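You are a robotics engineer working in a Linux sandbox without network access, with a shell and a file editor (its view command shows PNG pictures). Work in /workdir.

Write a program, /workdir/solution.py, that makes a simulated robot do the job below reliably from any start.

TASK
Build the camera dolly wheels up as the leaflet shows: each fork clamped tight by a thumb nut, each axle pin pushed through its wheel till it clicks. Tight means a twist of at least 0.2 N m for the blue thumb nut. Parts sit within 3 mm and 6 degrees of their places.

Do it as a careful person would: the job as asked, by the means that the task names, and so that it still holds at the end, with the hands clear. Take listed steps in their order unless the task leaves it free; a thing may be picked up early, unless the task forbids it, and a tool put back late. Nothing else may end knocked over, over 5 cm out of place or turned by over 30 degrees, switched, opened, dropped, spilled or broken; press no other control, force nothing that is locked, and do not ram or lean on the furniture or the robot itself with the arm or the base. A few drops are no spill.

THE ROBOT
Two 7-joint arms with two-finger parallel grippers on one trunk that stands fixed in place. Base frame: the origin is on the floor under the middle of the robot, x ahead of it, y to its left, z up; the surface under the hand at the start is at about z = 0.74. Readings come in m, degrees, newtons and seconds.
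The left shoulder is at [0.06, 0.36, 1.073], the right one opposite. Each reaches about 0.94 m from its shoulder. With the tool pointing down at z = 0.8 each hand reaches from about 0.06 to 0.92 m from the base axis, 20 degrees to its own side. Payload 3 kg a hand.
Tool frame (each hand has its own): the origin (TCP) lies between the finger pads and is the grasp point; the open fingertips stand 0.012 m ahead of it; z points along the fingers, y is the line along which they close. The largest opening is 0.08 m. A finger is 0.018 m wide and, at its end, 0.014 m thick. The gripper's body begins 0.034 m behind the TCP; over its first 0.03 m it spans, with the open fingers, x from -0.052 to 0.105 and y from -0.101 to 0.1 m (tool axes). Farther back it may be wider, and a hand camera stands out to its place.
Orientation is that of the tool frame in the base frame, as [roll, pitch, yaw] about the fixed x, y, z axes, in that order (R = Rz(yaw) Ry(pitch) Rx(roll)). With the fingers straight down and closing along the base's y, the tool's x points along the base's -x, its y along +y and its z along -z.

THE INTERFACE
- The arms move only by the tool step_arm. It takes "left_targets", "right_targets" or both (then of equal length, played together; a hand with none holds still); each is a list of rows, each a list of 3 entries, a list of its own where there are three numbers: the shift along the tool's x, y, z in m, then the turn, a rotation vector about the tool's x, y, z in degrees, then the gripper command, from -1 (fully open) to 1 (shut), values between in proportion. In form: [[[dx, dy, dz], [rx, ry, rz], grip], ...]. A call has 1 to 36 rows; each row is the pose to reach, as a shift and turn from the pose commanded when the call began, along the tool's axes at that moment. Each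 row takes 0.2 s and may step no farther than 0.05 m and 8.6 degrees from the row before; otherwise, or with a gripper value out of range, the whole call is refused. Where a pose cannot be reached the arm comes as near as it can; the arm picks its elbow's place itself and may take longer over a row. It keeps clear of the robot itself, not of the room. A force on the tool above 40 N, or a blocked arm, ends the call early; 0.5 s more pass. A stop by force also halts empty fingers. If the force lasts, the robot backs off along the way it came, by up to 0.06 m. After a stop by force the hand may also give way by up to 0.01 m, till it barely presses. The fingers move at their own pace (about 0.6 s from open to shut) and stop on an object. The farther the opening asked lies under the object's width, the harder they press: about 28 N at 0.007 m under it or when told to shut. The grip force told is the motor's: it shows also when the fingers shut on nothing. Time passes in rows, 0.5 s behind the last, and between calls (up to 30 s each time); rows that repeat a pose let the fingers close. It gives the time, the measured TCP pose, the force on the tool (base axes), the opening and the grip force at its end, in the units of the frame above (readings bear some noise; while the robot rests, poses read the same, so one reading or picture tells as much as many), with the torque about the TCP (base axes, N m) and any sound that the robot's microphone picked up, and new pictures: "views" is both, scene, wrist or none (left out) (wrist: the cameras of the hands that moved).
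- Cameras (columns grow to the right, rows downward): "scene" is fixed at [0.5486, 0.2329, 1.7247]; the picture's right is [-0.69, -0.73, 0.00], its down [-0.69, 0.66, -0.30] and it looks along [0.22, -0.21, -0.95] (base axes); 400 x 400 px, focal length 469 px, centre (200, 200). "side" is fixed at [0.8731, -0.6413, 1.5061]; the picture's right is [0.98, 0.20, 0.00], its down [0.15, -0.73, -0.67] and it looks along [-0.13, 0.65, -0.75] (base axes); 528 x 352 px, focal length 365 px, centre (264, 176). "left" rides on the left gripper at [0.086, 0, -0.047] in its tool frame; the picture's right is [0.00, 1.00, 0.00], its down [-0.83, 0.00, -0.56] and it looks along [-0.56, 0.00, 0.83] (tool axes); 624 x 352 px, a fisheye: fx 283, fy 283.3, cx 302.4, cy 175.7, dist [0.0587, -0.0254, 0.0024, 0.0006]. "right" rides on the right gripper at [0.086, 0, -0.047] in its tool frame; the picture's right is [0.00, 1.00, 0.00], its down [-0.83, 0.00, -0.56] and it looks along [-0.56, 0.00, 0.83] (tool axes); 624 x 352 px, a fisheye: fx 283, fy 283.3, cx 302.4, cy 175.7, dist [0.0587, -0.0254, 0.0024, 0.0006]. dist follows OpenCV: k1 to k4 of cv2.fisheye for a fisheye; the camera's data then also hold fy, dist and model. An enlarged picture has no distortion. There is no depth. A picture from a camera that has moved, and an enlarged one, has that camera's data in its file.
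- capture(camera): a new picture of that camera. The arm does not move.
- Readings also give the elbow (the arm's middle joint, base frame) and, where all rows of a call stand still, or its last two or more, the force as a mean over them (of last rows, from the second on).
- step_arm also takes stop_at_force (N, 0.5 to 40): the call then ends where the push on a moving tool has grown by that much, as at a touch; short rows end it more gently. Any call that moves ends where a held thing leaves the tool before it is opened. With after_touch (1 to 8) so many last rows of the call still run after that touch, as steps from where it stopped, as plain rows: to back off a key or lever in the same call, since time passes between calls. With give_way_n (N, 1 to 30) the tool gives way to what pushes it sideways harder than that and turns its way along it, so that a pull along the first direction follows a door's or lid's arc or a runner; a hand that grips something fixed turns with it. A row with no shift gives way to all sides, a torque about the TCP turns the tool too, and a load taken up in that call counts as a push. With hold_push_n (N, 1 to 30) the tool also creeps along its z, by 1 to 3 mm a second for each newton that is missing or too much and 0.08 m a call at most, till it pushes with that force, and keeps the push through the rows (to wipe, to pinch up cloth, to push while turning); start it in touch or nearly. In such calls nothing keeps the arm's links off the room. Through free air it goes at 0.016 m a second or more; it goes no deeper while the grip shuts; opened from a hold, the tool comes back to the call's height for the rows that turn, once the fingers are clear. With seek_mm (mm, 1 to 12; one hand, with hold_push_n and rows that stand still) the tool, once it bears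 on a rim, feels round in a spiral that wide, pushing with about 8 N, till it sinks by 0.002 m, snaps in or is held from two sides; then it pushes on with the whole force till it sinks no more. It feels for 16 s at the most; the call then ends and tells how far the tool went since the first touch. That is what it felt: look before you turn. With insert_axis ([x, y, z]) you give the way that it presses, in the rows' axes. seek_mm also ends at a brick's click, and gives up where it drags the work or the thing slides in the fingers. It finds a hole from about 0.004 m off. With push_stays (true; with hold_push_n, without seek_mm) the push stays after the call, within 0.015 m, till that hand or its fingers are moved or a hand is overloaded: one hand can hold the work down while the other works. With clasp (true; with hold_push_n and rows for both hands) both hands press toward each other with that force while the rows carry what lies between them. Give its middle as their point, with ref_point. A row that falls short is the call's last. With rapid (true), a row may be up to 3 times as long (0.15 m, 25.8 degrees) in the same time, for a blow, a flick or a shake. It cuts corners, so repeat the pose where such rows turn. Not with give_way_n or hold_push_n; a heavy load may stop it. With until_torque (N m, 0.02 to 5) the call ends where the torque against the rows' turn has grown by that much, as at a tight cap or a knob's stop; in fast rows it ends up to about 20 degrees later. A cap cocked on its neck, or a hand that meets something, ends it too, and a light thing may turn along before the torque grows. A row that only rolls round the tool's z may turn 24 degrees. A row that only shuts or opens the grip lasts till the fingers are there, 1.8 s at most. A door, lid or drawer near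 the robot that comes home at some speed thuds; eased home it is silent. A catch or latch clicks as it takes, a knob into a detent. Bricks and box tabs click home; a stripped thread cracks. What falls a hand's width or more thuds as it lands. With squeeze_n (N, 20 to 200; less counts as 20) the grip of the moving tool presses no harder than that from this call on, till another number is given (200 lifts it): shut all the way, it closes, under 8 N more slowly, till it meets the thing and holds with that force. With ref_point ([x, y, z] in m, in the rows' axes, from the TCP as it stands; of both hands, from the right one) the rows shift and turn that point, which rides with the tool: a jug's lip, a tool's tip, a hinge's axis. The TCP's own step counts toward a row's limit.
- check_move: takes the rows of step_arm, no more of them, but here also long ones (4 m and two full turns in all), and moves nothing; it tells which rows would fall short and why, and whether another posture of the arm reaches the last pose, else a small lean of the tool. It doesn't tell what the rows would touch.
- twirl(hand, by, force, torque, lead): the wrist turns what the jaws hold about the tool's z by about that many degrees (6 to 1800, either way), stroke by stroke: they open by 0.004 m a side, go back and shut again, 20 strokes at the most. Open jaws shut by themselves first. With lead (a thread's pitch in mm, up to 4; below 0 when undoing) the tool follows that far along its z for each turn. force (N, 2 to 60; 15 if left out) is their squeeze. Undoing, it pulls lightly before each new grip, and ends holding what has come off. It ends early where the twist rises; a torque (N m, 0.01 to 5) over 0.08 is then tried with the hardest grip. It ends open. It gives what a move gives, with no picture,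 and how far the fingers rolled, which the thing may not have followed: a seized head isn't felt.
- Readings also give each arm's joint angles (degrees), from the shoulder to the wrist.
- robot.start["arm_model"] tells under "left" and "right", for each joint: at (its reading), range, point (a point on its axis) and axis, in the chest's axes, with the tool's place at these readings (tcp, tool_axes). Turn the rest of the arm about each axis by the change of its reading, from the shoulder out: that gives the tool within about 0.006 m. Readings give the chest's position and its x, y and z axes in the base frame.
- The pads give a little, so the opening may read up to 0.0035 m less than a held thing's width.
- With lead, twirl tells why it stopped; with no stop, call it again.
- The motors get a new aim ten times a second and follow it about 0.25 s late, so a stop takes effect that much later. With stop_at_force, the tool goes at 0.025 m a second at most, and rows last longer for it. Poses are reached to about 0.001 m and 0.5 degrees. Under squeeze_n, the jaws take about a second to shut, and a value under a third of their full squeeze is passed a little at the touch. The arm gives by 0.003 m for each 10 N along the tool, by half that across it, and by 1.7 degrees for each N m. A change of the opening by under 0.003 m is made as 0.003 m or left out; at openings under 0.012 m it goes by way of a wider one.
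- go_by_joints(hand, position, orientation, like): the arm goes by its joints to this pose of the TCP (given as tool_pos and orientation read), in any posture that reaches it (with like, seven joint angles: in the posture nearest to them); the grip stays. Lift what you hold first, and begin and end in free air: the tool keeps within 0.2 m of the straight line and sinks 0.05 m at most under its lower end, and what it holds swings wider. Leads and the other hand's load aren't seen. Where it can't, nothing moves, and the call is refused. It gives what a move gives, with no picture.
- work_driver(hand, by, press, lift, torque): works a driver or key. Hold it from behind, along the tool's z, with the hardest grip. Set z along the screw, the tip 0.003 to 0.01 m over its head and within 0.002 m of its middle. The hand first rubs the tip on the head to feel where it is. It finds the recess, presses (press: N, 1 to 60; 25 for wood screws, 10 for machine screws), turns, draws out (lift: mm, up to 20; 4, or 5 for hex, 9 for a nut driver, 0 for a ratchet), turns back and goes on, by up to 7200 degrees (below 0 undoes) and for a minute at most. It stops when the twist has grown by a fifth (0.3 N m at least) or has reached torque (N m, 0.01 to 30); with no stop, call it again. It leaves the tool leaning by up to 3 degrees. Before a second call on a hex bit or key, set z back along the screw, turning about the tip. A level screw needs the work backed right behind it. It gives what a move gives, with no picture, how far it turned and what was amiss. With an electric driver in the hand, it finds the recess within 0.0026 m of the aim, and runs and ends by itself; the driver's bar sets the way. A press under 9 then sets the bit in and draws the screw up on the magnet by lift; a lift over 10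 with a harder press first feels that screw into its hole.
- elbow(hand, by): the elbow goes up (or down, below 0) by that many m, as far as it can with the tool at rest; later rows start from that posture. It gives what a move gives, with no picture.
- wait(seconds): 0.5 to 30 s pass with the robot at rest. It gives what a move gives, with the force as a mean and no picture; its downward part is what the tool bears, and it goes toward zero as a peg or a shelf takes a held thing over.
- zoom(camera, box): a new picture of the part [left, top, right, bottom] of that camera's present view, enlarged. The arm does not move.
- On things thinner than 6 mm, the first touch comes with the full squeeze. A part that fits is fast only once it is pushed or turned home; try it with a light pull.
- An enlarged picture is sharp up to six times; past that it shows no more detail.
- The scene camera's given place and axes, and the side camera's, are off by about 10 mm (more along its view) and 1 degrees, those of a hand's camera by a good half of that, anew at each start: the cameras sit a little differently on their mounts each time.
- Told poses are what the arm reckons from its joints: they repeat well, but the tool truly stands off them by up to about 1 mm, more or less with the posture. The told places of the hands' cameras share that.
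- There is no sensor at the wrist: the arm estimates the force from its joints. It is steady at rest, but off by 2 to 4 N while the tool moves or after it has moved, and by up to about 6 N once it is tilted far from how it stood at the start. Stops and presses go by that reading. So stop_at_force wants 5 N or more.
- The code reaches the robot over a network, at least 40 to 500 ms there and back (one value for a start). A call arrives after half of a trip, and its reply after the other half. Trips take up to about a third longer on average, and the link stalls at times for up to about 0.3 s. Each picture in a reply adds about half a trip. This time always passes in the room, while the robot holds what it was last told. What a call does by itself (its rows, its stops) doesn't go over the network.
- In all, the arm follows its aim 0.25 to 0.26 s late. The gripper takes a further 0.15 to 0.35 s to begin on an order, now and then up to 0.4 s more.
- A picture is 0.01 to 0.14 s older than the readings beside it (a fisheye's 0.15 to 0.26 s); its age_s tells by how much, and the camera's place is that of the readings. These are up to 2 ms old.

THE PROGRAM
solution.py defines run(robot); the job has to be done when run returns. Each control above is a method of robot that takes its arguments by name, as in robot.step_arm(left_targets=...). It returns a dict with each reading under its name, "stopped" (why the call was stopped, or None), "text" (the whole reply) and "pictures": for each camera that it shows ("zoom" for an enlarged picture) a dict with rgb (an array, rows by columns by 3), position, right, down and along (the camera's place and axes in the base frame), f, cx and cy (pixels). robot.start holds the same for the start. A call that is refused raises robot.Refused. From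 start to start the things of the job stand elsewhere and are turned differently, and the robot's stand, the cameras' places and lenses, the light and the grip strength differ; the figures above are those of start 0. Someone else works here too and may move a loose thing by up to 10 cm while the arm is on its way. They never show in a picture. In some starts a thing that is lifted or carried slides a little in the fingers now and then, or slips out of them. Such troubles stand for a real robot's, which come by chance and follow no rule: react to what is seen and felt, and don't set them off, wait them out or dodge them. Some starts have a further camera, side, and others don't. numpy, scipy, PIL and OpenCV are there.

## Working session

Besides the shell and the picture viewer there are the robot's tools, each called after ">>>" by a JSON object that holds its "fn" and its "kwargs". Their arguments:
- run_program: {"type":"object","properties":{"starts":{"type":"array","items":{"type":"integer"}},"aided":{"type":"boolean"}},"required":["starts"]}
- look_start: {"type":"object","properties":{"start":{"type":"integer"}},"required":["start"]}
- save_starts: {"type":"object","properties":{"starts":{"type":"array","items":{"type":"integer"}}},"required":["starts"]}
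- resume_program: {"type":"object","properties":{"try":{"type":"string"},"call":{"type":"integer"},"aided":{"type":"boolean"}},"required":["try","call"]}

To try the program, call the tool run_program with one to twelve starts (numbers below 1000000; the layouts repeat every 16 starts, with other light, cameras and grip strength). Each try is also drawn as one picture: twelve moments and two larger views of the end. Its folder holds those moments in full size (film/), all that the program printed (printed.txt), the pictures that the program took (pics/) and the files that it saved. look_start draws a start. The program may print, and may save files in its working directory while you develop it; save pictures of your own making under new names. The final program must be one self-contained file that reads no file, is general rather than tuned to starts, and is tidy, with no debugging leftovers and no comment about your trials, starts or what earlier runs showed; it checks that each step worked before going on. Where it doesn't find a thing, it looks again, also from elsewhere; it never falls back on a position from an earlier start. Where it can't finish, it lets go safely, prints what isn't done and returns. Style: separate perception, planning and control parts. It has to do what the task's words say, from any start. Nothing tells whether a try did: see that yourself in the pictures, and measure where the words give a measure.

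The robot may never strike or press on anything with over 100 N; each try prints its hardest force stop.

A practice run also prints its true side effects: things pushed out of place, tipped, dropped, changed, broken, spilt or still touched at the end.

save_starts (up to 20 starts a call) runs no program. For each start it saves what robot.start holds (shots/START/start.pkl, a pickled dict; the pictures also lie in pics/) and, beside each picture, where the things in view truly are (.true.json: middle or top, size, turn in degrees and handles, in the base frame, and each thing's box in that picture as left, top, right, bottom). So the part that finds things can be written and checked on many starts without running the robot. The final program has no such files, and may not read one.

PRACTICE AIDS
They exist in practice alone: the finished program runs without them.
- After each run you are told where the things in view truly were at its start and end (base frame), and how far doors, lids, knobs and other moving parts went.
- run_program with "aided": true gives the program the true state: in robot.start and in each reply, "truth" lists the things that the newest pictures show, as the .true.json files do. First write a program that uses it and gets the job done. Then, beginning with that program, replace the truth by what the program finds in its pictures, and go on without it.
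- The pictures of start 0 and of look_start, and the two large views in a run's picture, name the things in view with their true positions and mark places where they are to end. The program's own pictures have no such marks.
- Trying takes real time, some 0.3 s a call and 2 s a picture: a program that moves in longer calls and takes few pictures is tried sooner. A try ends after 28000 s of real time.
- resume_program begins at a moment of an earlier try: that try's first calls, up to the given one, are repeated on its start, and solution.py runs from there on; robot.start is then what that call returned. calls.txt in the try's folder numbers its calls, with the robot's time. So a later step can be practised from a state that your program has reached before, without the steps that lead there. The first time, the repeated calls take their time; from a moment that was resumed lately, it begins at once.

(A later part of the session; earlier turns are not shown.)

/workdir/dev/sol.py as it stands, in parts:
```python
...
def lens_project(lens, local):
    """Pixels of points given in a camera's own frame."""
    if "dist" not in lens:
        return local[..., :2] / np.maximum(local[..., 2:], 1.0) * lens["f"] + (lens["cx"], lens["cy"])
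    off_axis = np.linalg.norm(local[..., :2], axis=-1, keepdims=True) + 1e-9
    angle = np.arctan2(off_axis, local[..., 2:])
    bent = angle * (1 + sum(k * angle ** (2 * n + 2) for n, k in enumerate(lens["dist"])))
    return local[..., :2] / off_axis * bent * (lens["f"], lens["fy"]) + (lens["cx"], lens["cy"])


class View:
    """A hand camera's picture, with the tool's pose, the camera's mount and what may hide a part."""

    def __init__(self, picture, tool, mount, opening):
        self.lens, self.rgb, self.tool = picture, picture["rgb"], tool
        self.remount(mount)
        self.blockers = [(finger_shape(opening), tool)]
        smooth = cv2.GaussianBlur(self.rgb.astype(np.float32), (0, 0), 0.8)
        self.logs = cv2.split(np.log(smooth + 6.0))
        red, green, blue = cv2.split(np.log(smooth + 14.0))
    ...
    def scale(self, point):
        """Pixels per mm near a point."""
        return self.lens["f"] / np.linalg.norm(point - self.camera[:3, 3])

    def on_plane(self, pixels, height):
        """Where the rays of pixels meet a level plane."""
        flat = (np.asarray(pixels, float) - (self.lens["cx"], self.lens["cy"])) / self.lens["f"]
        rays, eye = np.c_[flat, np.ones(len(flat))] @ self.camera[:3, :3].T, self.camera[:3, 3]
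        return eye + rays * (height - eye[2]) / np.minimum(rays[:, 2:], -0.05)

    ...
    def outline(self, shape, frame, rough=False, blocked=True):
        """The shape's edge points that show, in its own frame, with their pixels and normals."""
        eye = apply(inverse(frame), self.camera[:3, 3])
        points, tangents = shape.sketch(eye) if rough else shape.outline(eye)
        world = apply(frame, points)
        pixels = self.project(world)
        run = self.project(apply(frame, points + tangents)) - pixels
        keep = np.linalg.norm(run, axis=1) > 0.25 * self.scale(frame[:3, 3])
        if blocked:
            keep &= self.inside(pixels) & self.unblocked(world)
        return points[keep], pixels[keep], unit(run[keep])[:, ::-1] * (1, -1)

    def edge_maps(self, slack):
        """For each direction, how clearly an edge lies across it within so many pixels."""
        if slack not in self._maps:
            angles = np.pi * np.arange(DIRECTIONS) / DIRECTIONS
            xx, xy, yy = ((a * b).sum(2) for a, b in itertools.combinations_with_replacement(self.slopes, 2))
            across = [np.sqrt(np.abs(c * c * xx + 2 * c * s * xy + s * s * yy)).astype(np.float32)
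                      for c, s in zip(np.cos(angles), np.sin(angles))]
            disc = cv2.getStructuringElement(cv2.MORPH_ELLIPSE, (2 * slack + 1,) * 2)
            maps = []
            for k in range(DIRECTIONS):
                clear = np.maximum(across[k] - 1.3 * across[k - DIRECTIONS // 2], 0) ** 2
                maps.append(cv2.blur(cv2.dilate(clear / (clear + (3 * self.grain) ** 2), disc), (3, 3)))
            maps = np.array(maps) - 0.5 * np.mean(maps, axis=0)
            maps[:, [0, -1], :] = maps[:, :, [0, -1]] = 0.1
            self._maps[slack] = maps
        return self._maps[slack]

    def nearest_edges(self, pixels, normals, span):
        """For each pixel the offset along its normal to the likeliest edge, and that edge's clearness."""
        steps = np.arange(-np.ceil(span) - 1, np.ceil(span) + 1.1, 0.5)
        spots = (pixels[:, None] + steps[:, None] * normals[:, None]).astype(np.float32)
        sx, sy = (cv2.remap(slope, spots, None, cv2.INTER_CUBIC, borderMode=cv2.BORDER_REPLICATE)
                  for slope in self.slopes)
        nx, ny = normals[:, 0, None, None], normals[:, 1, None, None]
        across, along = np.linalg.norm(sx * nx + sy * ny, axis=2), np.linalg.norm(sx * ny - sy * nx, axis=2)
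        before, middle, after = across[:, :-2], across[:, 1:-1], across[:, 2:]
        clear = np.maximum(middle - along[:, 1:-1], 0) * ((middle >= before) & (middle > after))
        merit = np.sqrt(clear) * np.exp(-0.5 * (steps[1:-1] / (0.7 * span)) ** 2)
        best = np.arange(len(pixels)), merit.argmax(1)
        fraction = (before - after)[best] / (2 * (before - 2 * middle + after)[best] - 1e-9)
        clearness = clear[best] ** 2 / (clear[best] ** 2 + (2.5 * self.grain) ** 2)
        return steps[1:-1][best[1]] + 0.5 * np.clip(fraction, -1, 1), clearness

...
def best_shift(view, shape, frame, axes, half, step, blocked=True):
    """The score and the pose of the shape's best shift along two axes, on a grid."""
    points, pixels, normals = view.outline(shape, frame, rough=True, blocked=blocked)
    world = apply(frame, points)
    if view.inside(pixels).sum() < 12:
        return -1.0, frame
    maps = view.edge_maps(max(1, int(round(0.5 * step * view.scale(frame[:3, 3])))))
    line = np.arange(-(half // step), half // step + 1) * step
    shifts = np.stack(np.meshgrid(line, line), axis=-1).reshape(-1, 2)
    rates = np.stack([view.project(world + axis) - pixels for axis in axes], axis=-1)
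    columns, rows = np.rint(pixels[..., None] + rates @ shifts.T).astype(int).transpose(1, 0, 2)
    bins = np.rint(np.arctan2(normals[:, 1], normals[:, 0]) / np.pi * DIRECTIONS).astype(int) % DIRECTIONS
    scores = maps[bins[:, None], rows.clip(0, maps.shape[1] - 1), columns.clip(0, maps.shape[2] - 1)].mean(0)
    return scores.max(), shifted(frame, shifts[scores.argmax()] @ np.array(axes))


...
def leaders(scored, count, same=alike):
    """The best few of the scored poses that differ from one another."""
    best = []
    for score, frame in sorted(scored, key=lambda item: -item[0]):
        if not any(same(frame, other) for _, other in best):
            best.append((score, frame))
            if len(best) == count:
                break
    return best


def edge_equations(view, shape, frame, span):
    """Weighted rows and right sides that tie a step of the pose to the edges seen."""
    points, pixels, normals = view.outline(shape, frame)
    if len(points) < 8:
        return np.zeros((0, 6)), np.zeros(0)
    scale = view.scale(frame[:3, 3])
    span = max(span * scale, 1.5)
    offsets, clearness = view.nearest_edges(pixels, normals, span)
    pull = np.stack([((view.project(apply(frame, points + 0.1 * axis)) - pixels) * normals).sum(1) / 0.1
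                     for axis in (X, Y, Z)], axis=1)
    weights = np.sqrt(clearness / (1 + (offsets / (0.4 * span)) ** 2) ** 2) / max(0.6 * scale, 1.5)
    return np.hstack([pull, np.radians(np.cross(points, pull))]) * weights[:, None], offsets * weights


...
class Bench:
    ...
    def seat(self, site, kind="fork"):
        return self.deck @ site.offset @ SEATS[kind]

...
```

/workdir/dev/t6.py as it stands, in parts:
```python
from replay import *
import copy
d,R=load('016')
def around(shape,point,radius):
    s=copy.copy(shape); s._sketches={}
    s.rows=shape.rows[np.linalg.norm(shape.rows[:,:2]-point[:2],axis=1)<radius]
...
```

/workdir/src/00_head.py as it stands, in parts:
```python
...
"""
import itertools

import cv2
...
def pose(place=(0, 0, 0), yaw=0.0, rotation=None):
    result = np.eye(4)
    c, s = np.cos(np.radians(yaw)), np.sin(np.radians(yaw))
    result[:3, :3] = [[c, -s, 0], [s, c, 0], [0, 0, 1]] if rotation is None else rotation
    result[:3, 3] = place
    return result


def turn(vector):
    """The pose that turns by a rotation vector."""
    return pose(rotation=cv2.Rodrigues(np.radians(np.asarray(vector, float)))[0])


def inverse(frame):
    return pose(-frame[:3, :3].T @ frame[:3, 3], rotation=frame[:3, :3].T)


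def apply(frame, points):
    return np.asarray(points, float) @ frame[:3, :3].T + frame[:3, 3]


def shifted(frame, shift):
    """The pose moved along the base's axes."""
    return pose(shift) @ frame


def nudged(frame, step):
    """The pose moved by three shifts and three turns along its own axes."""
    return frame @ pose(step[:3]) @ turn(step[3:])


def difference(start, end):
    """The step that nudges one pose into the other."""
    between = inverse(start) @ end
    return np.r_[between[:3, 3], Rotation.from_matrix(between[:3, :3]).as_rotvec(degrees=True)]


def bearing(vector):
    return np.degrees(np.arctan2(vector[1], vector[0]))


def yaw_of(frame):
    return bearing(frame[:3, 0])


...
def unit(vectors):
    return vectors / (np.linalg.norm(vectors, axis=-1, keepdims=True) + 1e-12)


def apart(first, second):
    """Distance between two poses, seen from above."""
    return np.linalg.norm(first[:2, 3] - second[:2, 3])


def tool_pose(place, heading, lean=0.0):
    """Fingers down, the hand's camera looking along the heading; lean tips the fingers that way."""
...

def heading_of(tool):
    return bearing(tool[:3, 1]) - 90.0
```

View /workdir/m1.png

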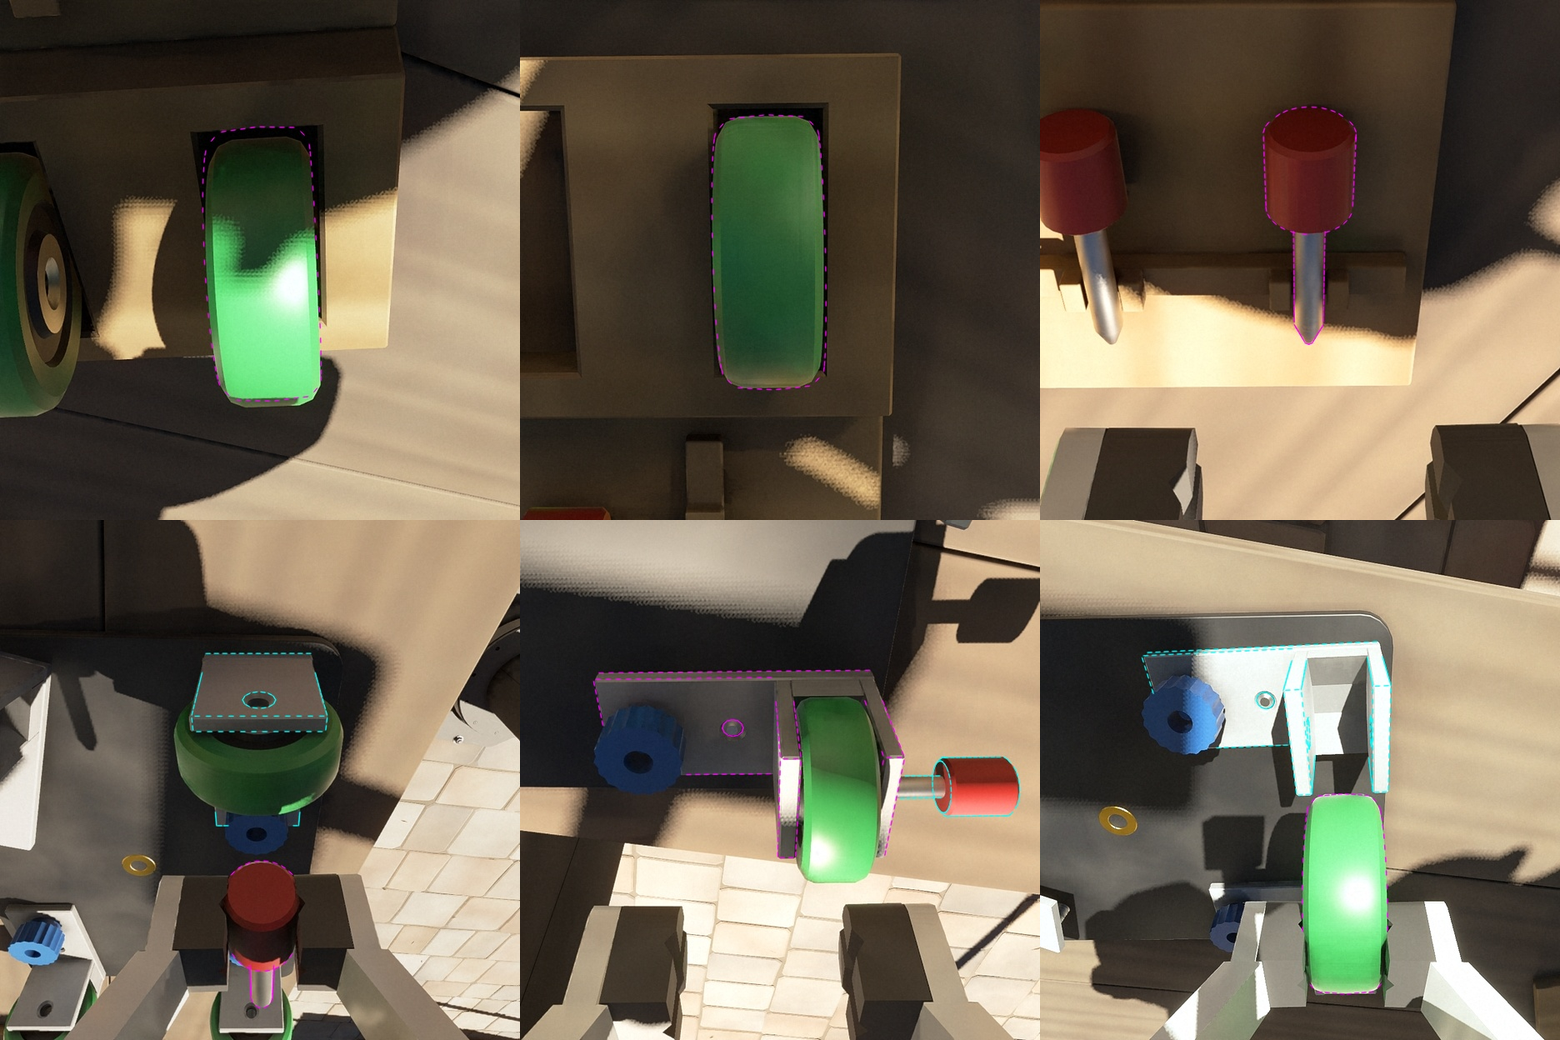

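View /workdir/start0/pics/000_side.png

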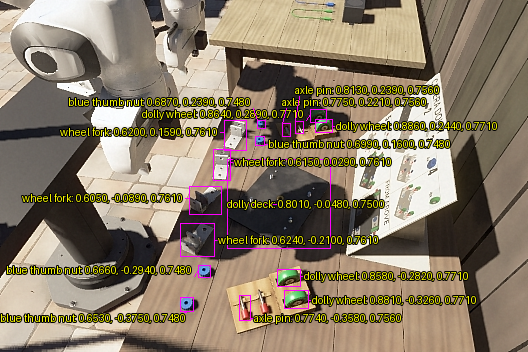

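```bash
cd /workdir && cp -r src src_v1 && python3 - <<'E'
import re
p='src/00_head.py'; s=open(p).read()
s=s.replace("import itertools\n","import copy\nimport itertools\nfrom collections import namedtuple\n")
s=s.replace('''def heading_of(tool):
    return bearing(tool[:3, 1]) - 90.0
''','''def heading_of(tool):
    return bearing(tool[:3, 1]) - 90.0


def lean_of(tool):
    """The angle between the fingers and straight down."""
    return np.degrees(np.arccos(np.clip(-tool[2, 2], -1, 1)))
''')
s=s.replace('''def apart(first, second):
    """Distance between two poses, seen from above."""
    return np.linalg.norm(first[:2, 3] - second[:2, 3])


''','''def best_of(scored, default=None):
    """The entry whose first item is the highest."""
    return max(scored, key=lambda entry: entry[0], default=default)


def cheapest(costed):
    """The entry whose first item is the lowest, if there is any."""
    return min(costed, key=lambda entry: entry[0], default=None)


''')
open(p,'w').write(s)
E
cat > src/10_shapes.py <<'E'
# ----------------------------------------------------------------------------------------------
# Part shapes
# ----------------------------------------------------------------------------------------------

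TABLE_Z = 740.0
DECK_HALF = (124.9, 89.7)
DECK_TOP = 8.0
STUD_AT = (50.0, 60.0)
STUD_RADIUS = 4.0
STUD_HEIGHT = 13.0
DOWEL_X = 27.0
WALLS = (40.0, 45.0, 65.0, 70.0)
SLOT_X = 55.0
FORK_TOP = 40.5
AXLE_Z = 32.0
NUT_SEAT_Z = 5.1
WHEEL_RADIUS = 25.1
PIN_HEAD = 18.0
PIN_SHAFT = 36.0


class Shape:
    """A rigid part as a camera sees it: edges, the sides of turned bodies and the solids that hide them.

    A row of edges holds a point, its tangent, the normals of the two faces and whether the edge is sharp.
    A row of sides holds a point of the axis, the axis, the radius there and the slope of the profile.
    """

    def __init__(self, spacing):
        self.spacing = spacing
        self.edges = np.zeros((0, 13))
        self.sides = np.zeros((0, 9))
        self.boxes = []
        self.rods = []
        self._sketches = {}

    @property
    def points(self):
        return self.edges[:, :3]

    def _add(self, points, tangents, face_a, face_b, sharp):
        columns = np.broadcast_arrays(points, tangents, face_a, face_b)
        flags = np.full((len(points), 1), float(sharp))
        self.edges = np.vstack([self.edges, np.hstack([*columns, flags])])

    def _shares(self, length):
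        count = max(1, int(round(length / self.spacing)))
        return (np.arange(count)[:, None] + 0.5) / count

    def edge(self, start, end, face_a, face_b):
        """A straight edge between two faces, given by their normals."""
        start, span = np.array(start, float), np.subtract(end, start)
        points = start + span * self._shares(np.linalg.norm(span))
        self._add(points, unit(span), face_a, face_b, True)

    def turned(self, origin, axis, profile, count, sharp=(), sides=True):
        """A body of revolution with a profile of (height, radius), its inside on the axis's side.

        The rings listed as sharp are edges wherever they show; the others only on the skyline.
        """
        origin, profile = np.array(origin, float), np.array(profile, float)
        first = unit(np.cross(axis, Y))
        angles = 2 * np.pi * (np.arange(count)[:, None] + 0.5) / count
        radial = np.cos(angles) * first + np.sin(angles) * np.cross(axis, first)
        slopes = unit(np.diff(profile, axis=0))
        faces = [along * radial - outward * axis for along, outward in slopes]
        for k in range(1, len(profile) - 1):
            points = origin + profile[k, 0] * axis + profile[k, 1] * radial
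            self._add(points, np.cross(axis, radial), faces[k - 1], faces[k], k in sharp)
        for low, high, slope in zip(profile[:-1], profile[1:], slopes):
            if sides and high[0] - low[0] > 1.5:
                for height, radius in low + (high - low) * self._shares(1.5 * np.linalg.norm(high - low)):
                    self.sides = np.vstack([self.sides, np.r_[origin + height * axis, axis, radius, slope]])

    def ring(self, centre, axis, radius, count):
        """A circle on a flat face."""
        self.turned(centre, axis, [(0, radius + 1), (0, radius), (0, 0)], count, sharp=(1,))

    def around(self, point, radius):
        """What lies of this shape within a radius of a point."""
        piece = copy.copy(self)
        piece.edges, piece.sides = (rows[np.linalg.norm(rows[:, :3] - point, axis=1) < radius]
                                    for rows in (self.edges, self.sides))
        piece._sketches = {}
        return piece

    def outline(self, eye):
        """Points and tangents of the edges that show from a place in the part's own frame."""
        sight = unit(eye - self.points)
        facing = np.stack([(sight * self.edges[:, k:k + 3]).sum(1) for k in (6, 9)])
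        shows = (facing.max(0) > 0.05) & ((self.edges[:, 12] > 0) | (facing.min(0) < 0.05))
        points, tangents = [self.points[shows]], [self.edges[shows, 3:6]]
        centre, axis = self.sides[:, :3], self.sides[:, 3:6]
        radius, along, outward = self.sides[:, 6:].T
        height = ((eye - centre) * axis).sum(1)
        across = eye - centre - height[:, None] * axis
        cosine = (radius + height * outward / along) / (np.linalg.norm(across, axis=1) + 1e-9)
        grazed = np.abs(cosine) < 0.95
        sine = np.sqrt(1 - np.clip(cosine, -1, 1) ** 2)
        for sign in (-1, 1):
            radial = cosine[:, None] * unit(across) + sign * sine[:, None] * np.cross(axis, unit(across))
            points.append((centre + radius[:, None] * radial)[grazed])
            tangents.append((along[:, None] * axis + outward[:, None] * radial)[grazed])
        points, tangents = np.vstack(points), np.vstack(tangents)
        free = ~self.hides(points, eye, -0.6)
        return points[free], tangents[free]

    def sketch(self, eye):
        """A thinned outline from about that place, kept for the next time."""
        pitch = 2.0 ** np.round(np.log2(np.linalg.norm(eye) / 7))
        key = tuple(np.round(eye / pitch) * pitch)
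        if key not in self._sketches:
            points, tangents = self.outline(np.array(key))
            stride = 1 + len(points) // 120
            self._sketches[key] = points[::stride].copy(), tangents[::stride].copy()
        return self._sketches[key]

    def hides(self, points, eye, margin):
        """Which points lie behind the part's solids, these grown by the margin."""
        hidden = np.zeros(len(points), bool)
        rays = eye - points + 1e-9
        for low, high in self.boxes:
            enter, leave = (np.subtract(low, margin) - points) / rays, (np.add(high, margin) - points) / rays
            near, far = np.minimum(enter, leave).max(1), np.maximum(enter, leave).min(1)
            hidden |= (far > np.maximum(near, 0)) & (near < 1)
        for origin, axis, low, high, radius in self.rods:
            height, rise = (points - origin) @ axis, rays @ axis + 1e-9
            enter, leave = (low - margin - height) / rise, (high + margin - height) / rise
            near, far = np.maximum(np.minimum(enter, leave), 0), np.minimum(np.maximum(enter, leave), 1)
            offset, drift = points - origin - np.outer(height, axis), rays - np.outer(rise, axis)
            closest = np.clip(-(offset * drift).sum(1) / (drift * drift).sum(1), near, far)
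            hidden |= (far > near) & (np.linalg.norm(offset + closest[:, None] * drift, axis=1) < radius + margin)
        return hidden


def deck_shape():
    """Origin under the middle, x along the long side."""
    shape, (long, short) = Shape(6.0), DECK_HALF
    for sign, (z, face) in itertools.product((-1, 1), ((DECK_TOP - 0.7, Z), (0.3, -Z))):
        shape.edge((13 - long, sign * short, z), (long - 13, sign * short, z), face, sign * Y)
        shape.edge((sign * long, 13 - short, z), (sign * long, short - 13, z), face, sign * X)
    for radius in (8.4, 4.35):
        shape.ring((0, 0, DECK_TOP + 0.3), Z, radius, 20)
    shape.spacing = 2.5
    stud = [(0, 0), (0, STUD_RADIUS), (STUD_HEIGHT - 1, STUD_RADIUS), (STUD_HEIGHT, STUD_RADIUS - 1), (STUD_HEIGHT, 0)]
    dowel = [(0, 0), (0, 3), (2.7, 3), (4, 1.85), (4, 0)]
    for end, side in itertools.product((-1, 1), repeat=2):
        foot = np.array([end * STUD_AT[0], side * STUD_AT[1], DECK_TOP])
        shape.turned(foot, Z, stud, 14, sharp=(3,))
        shape.rods.append((foot, Z, 0, STUD_HEIGHT - 0.5, STUD_RADIUS))
        shape.turned(foot + end * DOWEL_X * X, Z, dowel, 10, sharp=(2, 3), sides=False)
    return shape


def fork_shape():
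    """Origin under the stud's hole, x toward the walls."""
    shape, tail, plate_half, wall_half = Shape(3.0), -14.0, 19.0, 18.0
    for z, hole_z, end, face in ((4.0, 3.4, WALLS[0], Z), (0.25, 0.25, WALLS[-1], -Z)):
        shape.edge((tail, -plate_half, z), (tail, plate_half, z), face, -X)
        for sign in (-1, 1):
            shape.edge((tail, sign * plate_half, z), (end, sign * plate_half, z), face, sign * Y)
        shape.ring((0, 0, hole_z), face, 4.15, 14)
        shape.ring((DOWEL_X, 0, hole_z), face, 3.2, 12)
    shape.edge((WALLS[-1], -plate_half, 0.25), (WALLS[-1], plate_half, 0.25), -Z, X)
    shape.boxes.append(((tail, -plate_half, 0), (WALLS[-1], plate_half, 3.4)))
    for x, face in zip(WALLS, (-X, X, -X, X)):
        shape.edge((x, -wall_half, FORK_TOP), (x, wall_half, FORK_TOP), Z, face)
        shape.ring((x, 0, AXLE_Z), face, 4.5, 12)
        for sign in (-1, 1):
            shape.edge((x, sign * wall_half, 15), (x, sign * wall_half, FORK_TOP), sign * Y, face)
    for inner, outer in (WALLS[:2], WALLS[2:]):
        shape.boxes.append(((inner, -wall_half, 0), (outer, wall_half, FORK_TOP)))
        for sign in (-1, 1):
            shape.edge((inner, sign * wall_half, FORK_TOP), (outer, sign * wall_half, FORK_TOP), Z, sign * Y)
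    shape.boxes.append(((WALLS[1], -wall_half, 0), (WALLS[2], wall_half, 8)))
    return shape


def nut_shape():
    """Origin under the middle of its boss, z up."""
    shape = Shape(3.0)
    shape.turned((0, 0, 0), Z, [(0, 0), (0, 9), (4, 9)], 24, sharp=(1,))
    shape.turned((0, 0, 0), Z, [(4, 0), (4, 12.7), (16, 12.7), (16, 0)], 32, sharp=(1, 2))
    for z, face in ((0, -Z), (16, Z)):
        shape.ring((0, 0, z), face, 4.25, 24)
    shape.rods += [(np.zeros(3), Z, 4, 16, 12.7), (np.zeros(3), Z, 0, 4, 9)]
    return shape


def wheel_shape():
    """Origin in the middle, x along the axle."""
    shape, flank = Shape(3.0), [(7.0, 24.55), (9.0, 22.4), (9.0, 0.0)]
    shape.turned((0, 0, 0), X, [(-x, radius) for x, radius in flank[::-1]] + [(0, WHEEL_RADIUS)] + flank, 48)
    for sign, (x, radius, count) in itertools.product((-1, 1), ((8.5, 16.0, 24), (9.0, 9.5, 16), (9.0, 5.0, 12))):
        shape.ring((sign * x, 0, 0), sign * X, radius, count)
    shape.rods.append((np.zeros(3), X, -8.3, 8.3, 23.3))
    return shape


def pin_shape():
    """Origin where the shaft leaves the head, x toward the head."""
    shape = Shape(2.5)
    head = [(0, 0), (0, 7), (1, 8), (PIN_HEAD - 1, 8), (PIN_HEAD, 7), (PIN_HEAD, 0)]
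    shape.turned((0, 0, 0), X, head, 24, sharp=(1,))
    shape.turned((0, 0, 0), X, [(-PIN_SHAFT, 0), (-PIN_SHAFT, 1), (5.5 - PIN_SHAFT, 3), (0, 3)], 8)
    shape.rods.append((np.zeros(3), X, 0, PIN_HEAD, 8))
    return shape


def gripper_shape(opening):
    """The fingers and the gripper's body, in the tool frame."""
    shape = Shape(1.0)
    sections = ((0, 14.5, -6, 12), (3, 21, -14, -6), (5, 27, -34, -14))
    for sign, (near, far, top, bottom) in itertools.product((-1, 1), sections):
        low, high = sorted(sign * (opening / 2 + y) for y in (near, far))
        shape.boxes.append(((-9, low, top), (9, high, bottom)))
    shape.boxes.append(((-22, -100, -90), (22, 100, -34)))
    return shape


SHAPES = {"deck": deck_shape(), "fork": fork_shape(), "nut": nut_shape(), "wheel": wheel_shape(), "pin": pin_shape()}
MIDDLES = {"deck": (0, 0, 8), "fork": (28, 0, 15), "nut": (0, 0, 10), "wheel": (0, 0, 0), "pin": (-9, 0, 0)}
RADII = {"deck": 150.0, "fork": 48.0, "nut": 15.0, "wheel": 27.0, "pin": 28.0}


def middle(kind, frame):
    return apply(frame, MIDDLES[kind])


def lowest(kind, frame):
    return apply(frame, SHAPES[kind].points)[:, 2].min()


E
cat > src/20_vision.py <<'E'
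# ----------------------------------------------------------------------------------------------
# Perception: laying a shape on the edges of a picture
# ----------------------------------------------------------------------------------------------

# How far each of a pose's six axes may stray in a fit.
RESTING = (30.0, 30.0, 0.3, 0.1, 0.1, 30.0)
LEVEL = (30.0, 30.0, 10.0, 1.0, 1.0, 30.0)
FREE = (20.0, 20.0, 20.0, 15.0, 15.0, 15.0)

DIRECTIONS = 8


def lens_project(lens, local):
    """Pixels of points given in a camera's own frame."""
    if "dist" not in lens:
        return local[..., :2] / np.maximum(local[..., 2:], 1.0) * lens["f"] + (lens["cx"], lens["cy"])
    off_axis = np.linalg.norm(local[..., :2], axis=-1, keepdims=True) + 1e-9
    angle = np.arctan2(off_axis, local[..., 2:])
    bent = angle * (1 + sum(k * angle ** (2 * n + 2) for n, k in enumerate(lens["dist"])))
    return local[..., :2] / off_axis * bent * (lens["f"], lens["fy"]) + (lens["cx"], lens["cy"])


class View:
    """A hand camera's picture, with the tool's pose, the camera's mount and what may hide a part."""

    def __init__(self, picture, tool, mount, opening):
        self.lens, self.rgb, self.tool = picture, picture["rgb"], tool
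        self.remount(mount)
        self.blockers = [(gripper_shape(opening), tool)]
        smooth = cv2.GaussianBlur(self.rgb.astype(np.float32), (0, 0), 0.8)
        red, green, blue = cv2.split(np.log(smooth + 14.0))
        tone = cv2.merge([(red + green + blue) / 3, 0.9 * (red - green), 0.9 * (blue - green)])
        self.slopes = [cv2.Sobel(tone, cv2.CV_32F, *order, scale=1 / 8) for order in ((1, 0), (0, 1))]
        self.grain = 0.002 + float(np.median(np.sqrt((self.slopes[0] ** 2 + self.slopes[1] ** 2).sum(2))))
        red, green, blue = cv2.split(np.log(smooth + 6.0))
        self.colours = {"nut": (blue - red > 0.5) & (blue - green > 0.15) & (green - red > 0.08),
                        "wheel": (green - red > 0.25) & (green - blue > 0.12),
                        "pin": (red - green > 0.55) & (red - green > 2.2 * (green - blue))}
        self._maps = {}

    def remount(self, mount):
        self.camera = self.tool @ mount
        self._to_camera = inverse(self.camera)

    def behind(self, things):
        """The same view, knowing that these things hide what lies behind them."""
        view = copy.copy(self)
        view.blockers = self.blockers + [(SHAPES[kind], frame) for kind, frame in things]
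        return view

    def without(self, things):
        """The same view with the edges and the colour of these things wiped, so that they pass for no other."""
        view = self.behind(things)
        kept = np.ones(self.rgb.shape[:2], np.uint8)
        view.colours = {kind: mask.astype(np.uint8) for kind, mask in self.colours.items()}
        for kind, frame in things:
            pixels = np.rint(self.outline(SHAPES[kind], frame, blocked=False)[1]).astype(np.int32)
            for pixel in pixels.tolist():
                cv2.circle(kept, pixel, int(1.5 + 1.8 * self.scale(frame[:3, 3])), 0, -1)
            if kind in view.colours:
                cv2.fillConvexPoly(view.colours[kind], cv2.convexHull(pixels), 0)
        view.colours = {kind: mask * kept for kind, mask in view.colours.items()}
        view.slopes, view._maps = [slope * kept[..., None] for slope in self.slopes], {}
        return view

    def project(self, points):
        return lens_project(self.lens, apply(self._to_camera, points))

    def inside(self, pixels, border=3):
        return ((pixels >= border) & (pixels < np.array(self.rgb.shape[1::-1]) - border)).all(-1)

    def scale(self, point):
        """Pixels per mm near a point."""
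        return self.lens["f"] / np.linalg.norm(point - self.camera[:3, 3])

    def on_plane(self, pixels, height):
        """Where the rays of pixels meet a level plane."""
        flat = (np.asarray(pixels, float) - (self.lens["cx"], self.lens["cy"])) / self.lens["f"]
        rays, eye = np.c_[flat, np.ones(len(flat))] @ self.camera[:3, :3].T, self.camera[:3, 3]
        return eye + rays * (height - eye[2]) / np.minimum(rays[:, 2:], -0.05)

    def unblocked(self, points):
        free = np.ones(len(points), bool)
        for shape, frame in self.blockers:
            back = inverse(frame)
            free &= ~shape.hides(apply(back, points), apply(back, self.camera[:3, 3]), 0.4)
        return free

    def outline(self, shape, frame, rough=False, blocked=True):
        """The shape's edge points that show, in its own frame, with their pixels and normals."""
        eye = apply(inverse(frame), self.camera[:3, 3])
        points, tangents = shape.sketch(eye) if rough else shape.outline(eye)
        world = apply(frame, points)
        pixels = self.project(world)
        run = self.project(apply(frame, points + tangents)) - pixels
        keep = np.linalg.norm(run, axis=1) > 0.25 * self.scale(frame[:3, 3])
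        if blocked:
            keep &= self.inside(pixels) & self.unblocked(world)
        return points[keep], pixels[keep], unit(run[keep])[:, ::-1] * (1, -1)

    def edge_maps(self, slack):
        """For each direction, how clearly an edge lies across it within so many pixels."""
        if slack not in self._maps:
            angles = np.pi * np.arange(DIRECTIONS) / DIRECTIONS
            xx, xy, yy = ((a * b).sum(2) for a, b in itertools.combinations_with_replacement(self.slopes, 2))
            across = [np.sqrt(np.abs(c * c * xx + 2 * c * s * xy + s * s * yy)).astype(np.float32)
                      for c, s in zip(np.cos(angles), np.sin(angles))]
            disc = cv2.getStructuringElement(cv2.MORPH_ELLIPSE, (2 * slack + 1,) * 2)
            maps = []
            for k in range(DIRECTIONS):
                clear = np.maximum(across[k] - 1.3 * across[k - DIRECTIONS // 2], 0) ** 2
                maps.append(cv2.blur(cv2.dilate(clear / (clear + (3 * self.grain) ** 2), disc), (3, 3)))
            maps = np.array(maps) - 0.5 * np.mean(maps, axis=0)
            maps[:, [0, -1], :] = maps[:, :, [0, -1]] = 0.1
            self._maps[slack] = maps
        return self._maps[slack]

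    def nearest_edges(self, pixels, normals, span):
        """For each pixel the offset along its normal to the likeliest edge, and that edge's clearness."""
        steps = np.arange(-np.ceil(span) - 1, np.ceil(span) + 1.1, 0.5)
        spots = (pixels[:, None] + steps[:, None] * normals[:, None]).astype(np.float32)
        sx, sy = (cv2.remap(slope, spots, None, cv2.INTER_CUBIC, borderMode=cv2.BORDER_REPLICATE)
                  for slope in self.slopes)
        nx, ny = normals[:, 0, None, None], normals[:, 1, None, None]
        across, along = np.linalg.norm(sx * nx + sy * ny, axis=2), np.linalg.norm(sx * ny - sy * nx, axis=2)
        before, centre, after = across[:, :-2], across[:, 1:-1], across[:, 2:]
        clear = np.maximum(centre - along[:, 1:-1], 0) * ((centre >= before) & (centre > after))
        merit = np.sqrt(clear) * np.exp(-0.5 * (steps[1:-1] / (0.7 * span)) ** 2)
        best = np.arange(len(pixels)), merit.argmax(1)
        fraction = (before - after)[best] / (2 * (before - 2 * centre + after)[best] - 1e-9)
        clearness = clear[best] ** 2 / (clear[best] ** 2 + (2.5 * self.grain) ** 2)
        return steps[1:-1][best[1]] + 0.5 * np.clip(fraction, -1, 1), clearness


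def best_shift(view, shape, frame, axes, half, step, blocked=True):
    """The score and the pose of the shape's best shift along two axes, on a grid."""
    points, pixels, normals = view.outline(shape, frame, rough=True, blocked=blocked)
    world = apply(frame, points)
    if view.inside(pixels).sum() < 12:
        return -1.0, frame
    maps = view.edge_maps(max(1, int(round(0.5 * step * view.scale(frame[:3, 3])))))
    line = np.arange(-(half // step), half // step + 1) * step
    shifts = np.stack(np.meshgrid(line, line), axis=-1).reshape(-1, 2)
    rates = np.stack([view.project(world + axis) - pixels for axis in axes], axis=-1)
    columns, rows = np.rint(pixels[..., None] + rates @ shifts.T).astype(int).transpose(1, 0, 2)
    bins = np.rint(np.arctan2(normals[:, 1], normals[:, 0]) / np.pi * DIRECTIONS).astype(int) % DIRECTIONS
    scores = maps[bins[:, None], rows.clip(0, maps.shape[1] - 1), columns.clip(0, maps.shape[2] - 1)].mean(0)
    return scores.max(), shifted(frame, shifts[scores.argmax()] @ np.array(axes))


def alike(first, second):
    step = difference(first, second)
    return np.linalg.norm(step[:3]) < 5.0 and np.linalg.norm(step[3:]) < 11.0


def leaders(scored, count, same=alike):
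    """The best few of the scored poses that differ from one another."""
    best = []
    for score, frame in sorted(scored, key=lambda entry: -entry[0]):
        if not any(same(frame, other) for _, other in best):
            best.append((score, frame))
            if len(best) == count:
                break
    return best


def edge_equations(view, shape, frame, span):
    """Weighted rows and right sides that tie a step of the pose to the edges seen."""
    points, pixels, normals = view.outline(shape, frame)
    if len(points) < 8:
        return np.zeros((0, 6)), np.zeros(0)
    scale = view.scale(frame[:3, 3])
    span = max(span * scale, 1.5)
    offsets, clearness = view.nearest_edges(pixels, normals, span)
    pull = np.stack([((view.project(apply(frame, points + 0.1 * axis)) - pixels) * normals).sum(1) / 0.1
                     for axis in (X, Y, Z)], axis=1)
    weights = np.sqrt(clearness / (1 + (offsets / (0.4 * span)) ** 2) ** 2) / max(0.6 * scale, 1.5)
    return np.hstack([pull, np.radians(np.cross(points, pull))]) * weights[:, None], offsets * weights


def support(view, shape, frame):
    """The share of the shape's outline that edges in the picture bear out."""
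    _, pixels, normals = view.outline(shape, frame)
    if len(pixels) < 20:
        return 0.0
    slack = max(0.45 * view.scale(frame[:3, 3]), 0.9)
    offsets, clearness = view.nearest_edges(pixels, normals, 1.5 * slack)
    return float(np.mean(clearness * np.exp(-0.5 * (offsets / slack) ** 4)))


def fit(view, shape, start, spread, spans=(2.5, 2.0, 1.5, 1.0, 0.8, 0.6, 0.6)):
    """The support and the pose that lays the outline on edges, sought within ever smaller spans."""
    frame, spread = start, np.array(spread, float)
    for span in spans:
        rows, sides = edge_equations(view, shape, frame, span)
        rows, sides = np.vstack([rows, np.diag(1 / spread)]), np.r_[sides, difference(frame, start) / spread]
        frame = nudged(frame, np.linalg.lstsq(rows, sides, rcond=None)[0])
    return support(view, shape, frame), frame


E
cat > src/25_find.py <<'E'
# ----------------------------------------------------------------------------------------------
# Perception: finding parts in a view
# ----------------------------------------------------------------------------------------------

WORK_AREA = ((545.0, -520.0), (965.0, 460.0))
TILE = 44.0

# How well an outline must be borne out for a glimpse, a sighting and a plain sighting.
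GLIMPSED = 0.33
SEEN = 0.42
PLAIN = 0.65

# Heights over the table and turns of things as they are laid out; rolls and pitches of fallen ones.
REST_Z = {"deck": 0.0, "fork": 0.0, "nut": 0.0, "wheel": 31.0, "pin": 15.5}
YAWS = {"deck": range(0, 180, 4), "fork": range(0, 360, 10), "nut": [0], "wheel": range(0, 180, 10),
        "pin": range(0, 360, 12)}
TILTS = {"fork": [*itertools.product((-20, 0, 20), (-15, 0, 15)), (45, 0), (-45, 0), (0, 35), (0, -35),
                  (90, 0), (-90, 0), (0, 90), (180, 0), (180, -34)],
         "nut": [(0, pitch) for pitch in (0, 25, 55, 90, 120, 155, 180)],
         "wheel": [(0, pitch) for pitch in (0, 20, 45, 70, 90)],
         "pin": [(0, pitch) for pitch in (-50, -25, -5, 15, 45, 90)]}

COLOUR_SPOTS = {"nut": [(9 * c, 9 * s, z) for c, s in ((1, 0), (0, 1), (-1, 0), (0, -1)) for z in (7, 10, 13)],
                "wheel": [(x, 22 * np.sin(a), 22 * np.cos(a)) for x in (-5, 5) for a in np.arange(10) * np.pi / 5],
                "pin": [(x, y, z) for x in (4, 9, 14) for y in (-3, 3) for z in (-3, 3)]}
FORK_TAIL = SHAPES["fork"].around((0, 0, 0), 38.0)
IN_FINGERS = {"fork": (0.7, 10, 10, 15, 0.7, 0.7), "nut": (10, 0.7, 10, 0.7, 15, 0.01),
              "wheel": (0.7, 10, 10, 0.01, 0.7, 0.7), "pin": (10, 0.7, 10, 0.01, 15, 0.7)}

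NOMINAL_MOUNT = pose((86.0, 0.0, -47.5), rotation=np.column_stack(
    [Y, unit(np.array([-0.8275, 0, -0.5615])), unit(np.array([-0.5615, 0, 0.8275]))]))
MOUNT_SPREAD = np.array([6.0, 6.0, 6.0, 0.7, 0.7, 0.7])


def overlap(kind, first, second):
    """Whether two poses are too near for two parts of a kind."""
    return np.linalg.norm(middle(kind, first) - middle(kind, second)) < 0.5 * RADII[kind] + 12


def in_work_area(places):
    return np.all((places[..., :2] >= WORK_AREA[0]) & (places[..., :2] <= WORK_AREA[1]), axis=-1)


def at_rest(kind, frame):
    """The pose of a thing that lies there as it is laid out."""
    return pose((*frame[:2, 3], TABLE_Z + REST_Z[kind]), yaw_of(frame))


def is_at_rest(kind, frame):
    return np.abs(difference(frame, at_rest(kind, frame))).max() < 0.6


def shows_colour(view, kind, frame):
    """Whether a part shows its kind's colour there, if it has one."""
    if kind not in COLOUR_SPOTS:
        return True
    pixels = view.project(apply(frame, COLOUR_SPOTS[kind]))
    columns, rows = pixels[view.inside(pixels)].astype(int).T
    return view.colours[kind][rows, columns].sum() > 0.2 * len(pixels)


def shown_share(view, kind, frame):
    """How much of a part's outline lies in the picture, hidden by nothing."""
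    whole, shown = (len(view.outline(SHAPES[kind], frame, True, blocked)[0]) for blocked in (False, True))
    return shown / max(whole, 1)


def tiles(view, kind):
    """Places of the work area, a tile apart, that the view shows and where a part of this kind may lie."""
    if kind in COLOUR_SPOTS:
        pixels = np.argwhere(view.colours[kind][::2, ::2])[:, ::-1] * 2
        spots = np.vstack([view.on_plane(pixels, TABLE_Z + height) for height in (10, 35)])
        cells, counts = np.unique(np.round(spots[in_work_area(spots), :2] / TILE), axis=0, return_counts=True)
        return cells[counts >= 8] * TILE
    places = np.array(list(itertools.product(*(np.arange(low, high, TILE) for low, high in zip(*WORK_AREA)))))
    pixels = view.project(np.c_[places, np.full(len(places), TABLE_Z)])
    return places[view.inside(pixels, border=110 if kind == "deck" else 25)]


def rest_lies(kind):
    """The poses of a thing as it is laid out, its middle over the origin."""
    centred = pose(np.multiply(MIDDLES[kind], (-1, -1, 0)))
    return [pose((TABLE_Z + REST_Z[kind]) * Z, yaw) @ centred for yaw in YAWS[kind]]


def fallen_lies(kind):
    """The poses of a part that has fallen on the table or on something low, its middle over the origin."""
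    tilts = [turn(pitch * Y) @ turn(roll * X) @ pose(np.negative(MIDDLES[kind])) for roll, pitch in TILTS[kind]]
    heights = (6,) if kind == "fork" else (3, 22)
    return [pose((TABLE_Z + height - lowest(kind, tilt)) * Z, yaw) @ tilt
            for tilt in tilts for height in heights for yaw in range(0, 360, 12)]


def matches(view, kind, places, lies, spread, count):
    """Scored poses of parts of a kind that lie near these places in one of these ways, best first."""
    shape, found = SHAPES[kind], []
    scored = [best_shift(view, shape, shifted(lie, (*place, 0)), (X, Y), 0.56 * TILE, 3.5, blocked=False)
              for place in places for lie in lies]
    for _, start in leaders(scored, 3 * count):
        score, frame = fit(view, shape, start, spread, (4, 3, 3, 2.5, 2, 1.5, 1, 1))
        if kind == "fork":
            score = min(score, 1.4 * support(view, FORK_TAIL, frame))
        if (in_work_area(middle(kind, frame)) and -12 < lowest(kind, frame) - TABLE_Z < 60
                and shows_colour(view, kind, frame) and shown_share(view, kind, frame) > 0.6):
            found.append((score, frame))
    return leaders(found, count, lambda first, second: overlap(kind, first, second))


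def detect(view, kind, spread=RESTING, count=5):
    """Scored poses of the things of a kind that lie as they are laid out, best first."""
    return matches(view, kind, tiles(view, kind), rest_lies(kind), spread, count)


def detect_stray(view, kind, known, spot):
    """Scored poses of a part that is none of the known things, however it lies near a spot."""
    known = [(other, *fit(view, SHAPES[other], frame, LEVEL)) for other, frame in known
             if view.inside(view.project(middle(other, frame)), border=-80)]
    view = view.without([(other, frame) for other, score, frame in known if score >= GLIMPSED])
    found, places = detect(view, kind, count=2), tiles(view, kind)
    if kind == "fork":
        if found and found[0][0] >= PLAIN + 0.1:
            return found
        places = places[np.linalg.norm(places - spot[:2], axis=1) < 105]
    fallen = matches(view, kind, places, fallen_lies(kind), FREE, 8)
    return found + [(score - 0.04, frame) for score, frame in fallen]


def relocate(view, shape, frame, pivot, spread=RESTING, slack=14.0):
    """The support and the pose of a thing near where it is expected, maybe turned a little about a pivot."""
    best = fit(view, shape, frame, spread)
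    if best[0] < PLAIN:
        starts = [pose(pivot, yaw) @ pose(-pivot) @ frame for yaw in range(-15, 16, 3)]
        scored = [best_shift(view, shape, start, (X, Y), slack, 1.5) for start in starts]
        best = best_of([best] + [fit(view, shape, start, spread) for _, start in leaders(scored, 3)])
    return best


def held_pose(view, kind, frame):
    """The support and the pose of a part in the fingers, where it may have slid and swung."""
    shape = SHAPES[kind]
    best = fit(view, shape, frame, IN_FINGERS[kind])
    if best[0] < PLAIN:
        swings = [0] if kind == "wheel" else range(-30, 31, 5)
        starts = [view.tool @ turn(swing * Y) @ inverse(view.tool) @ frame for swing in swings]
        scored = [best_shift(view, shape, start, view.tool[:3, [0, 2]].T, 14.0, 1.5) for start in starts]
        best = best_of([best] + [fit(view, shape, start, IN_FINGERS[kind]) for _, start in leaders(scored, 4)])
    return best


def along_its_way(view, kind, seat, axis, length):
    """The support of a part that lies somewhere along an axis from a seat, and its step from that seat."""
    spread = np.r_[0.7 + 5 * np.abs(axis), np.ones(3)]
    score, frame = best_of(fit(view, SHAPES[kind], seat @ pose(way * axis), spread, (1.5, 1.2, 0.8, 0.6, 0.6))
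                           for way in np.arange(0, length + 1, 2.0))
    return score * shows_colour(view, kind, frame), difference(seat, frame)


def solve_mount(sightings):
    """The camera's mount, the pose of a fork on the table that it saw from several sides, and the misfit."""
    marks = [(view, *view.outline(SHAPES["fork"], frame, rough=True)[:2], view.scale(frame[:3, 3]))
             for view, frame in sightings]
    first = sightings[0][1]

    def poses(step):
        return nudged(NOMINAL_MOUNT, step[:6]), pose((*step[6:8], TABLE_Z), step[8])

    def misfits(step):
        mount, fork = poses(step)
        errors = [(lens_project(view.lens, apply(inverse(view.tool @ mount) @ fork, points)) - pixels).ravel() / scale
                  for view, points, pixels, scale in marks]
        return np.concatenate([0.6 * step[:6] / MOUNT_SPREAD] + errors)

    result = least_squares(misfits, np.r_[np.zeros(6), first[:2, 3], yaw_of(first)])
    return *poses(result.x), np.sqrt(np.mean(result.fun ** 2))


E
python3 -V
```

```text
Python 3.13.15
```

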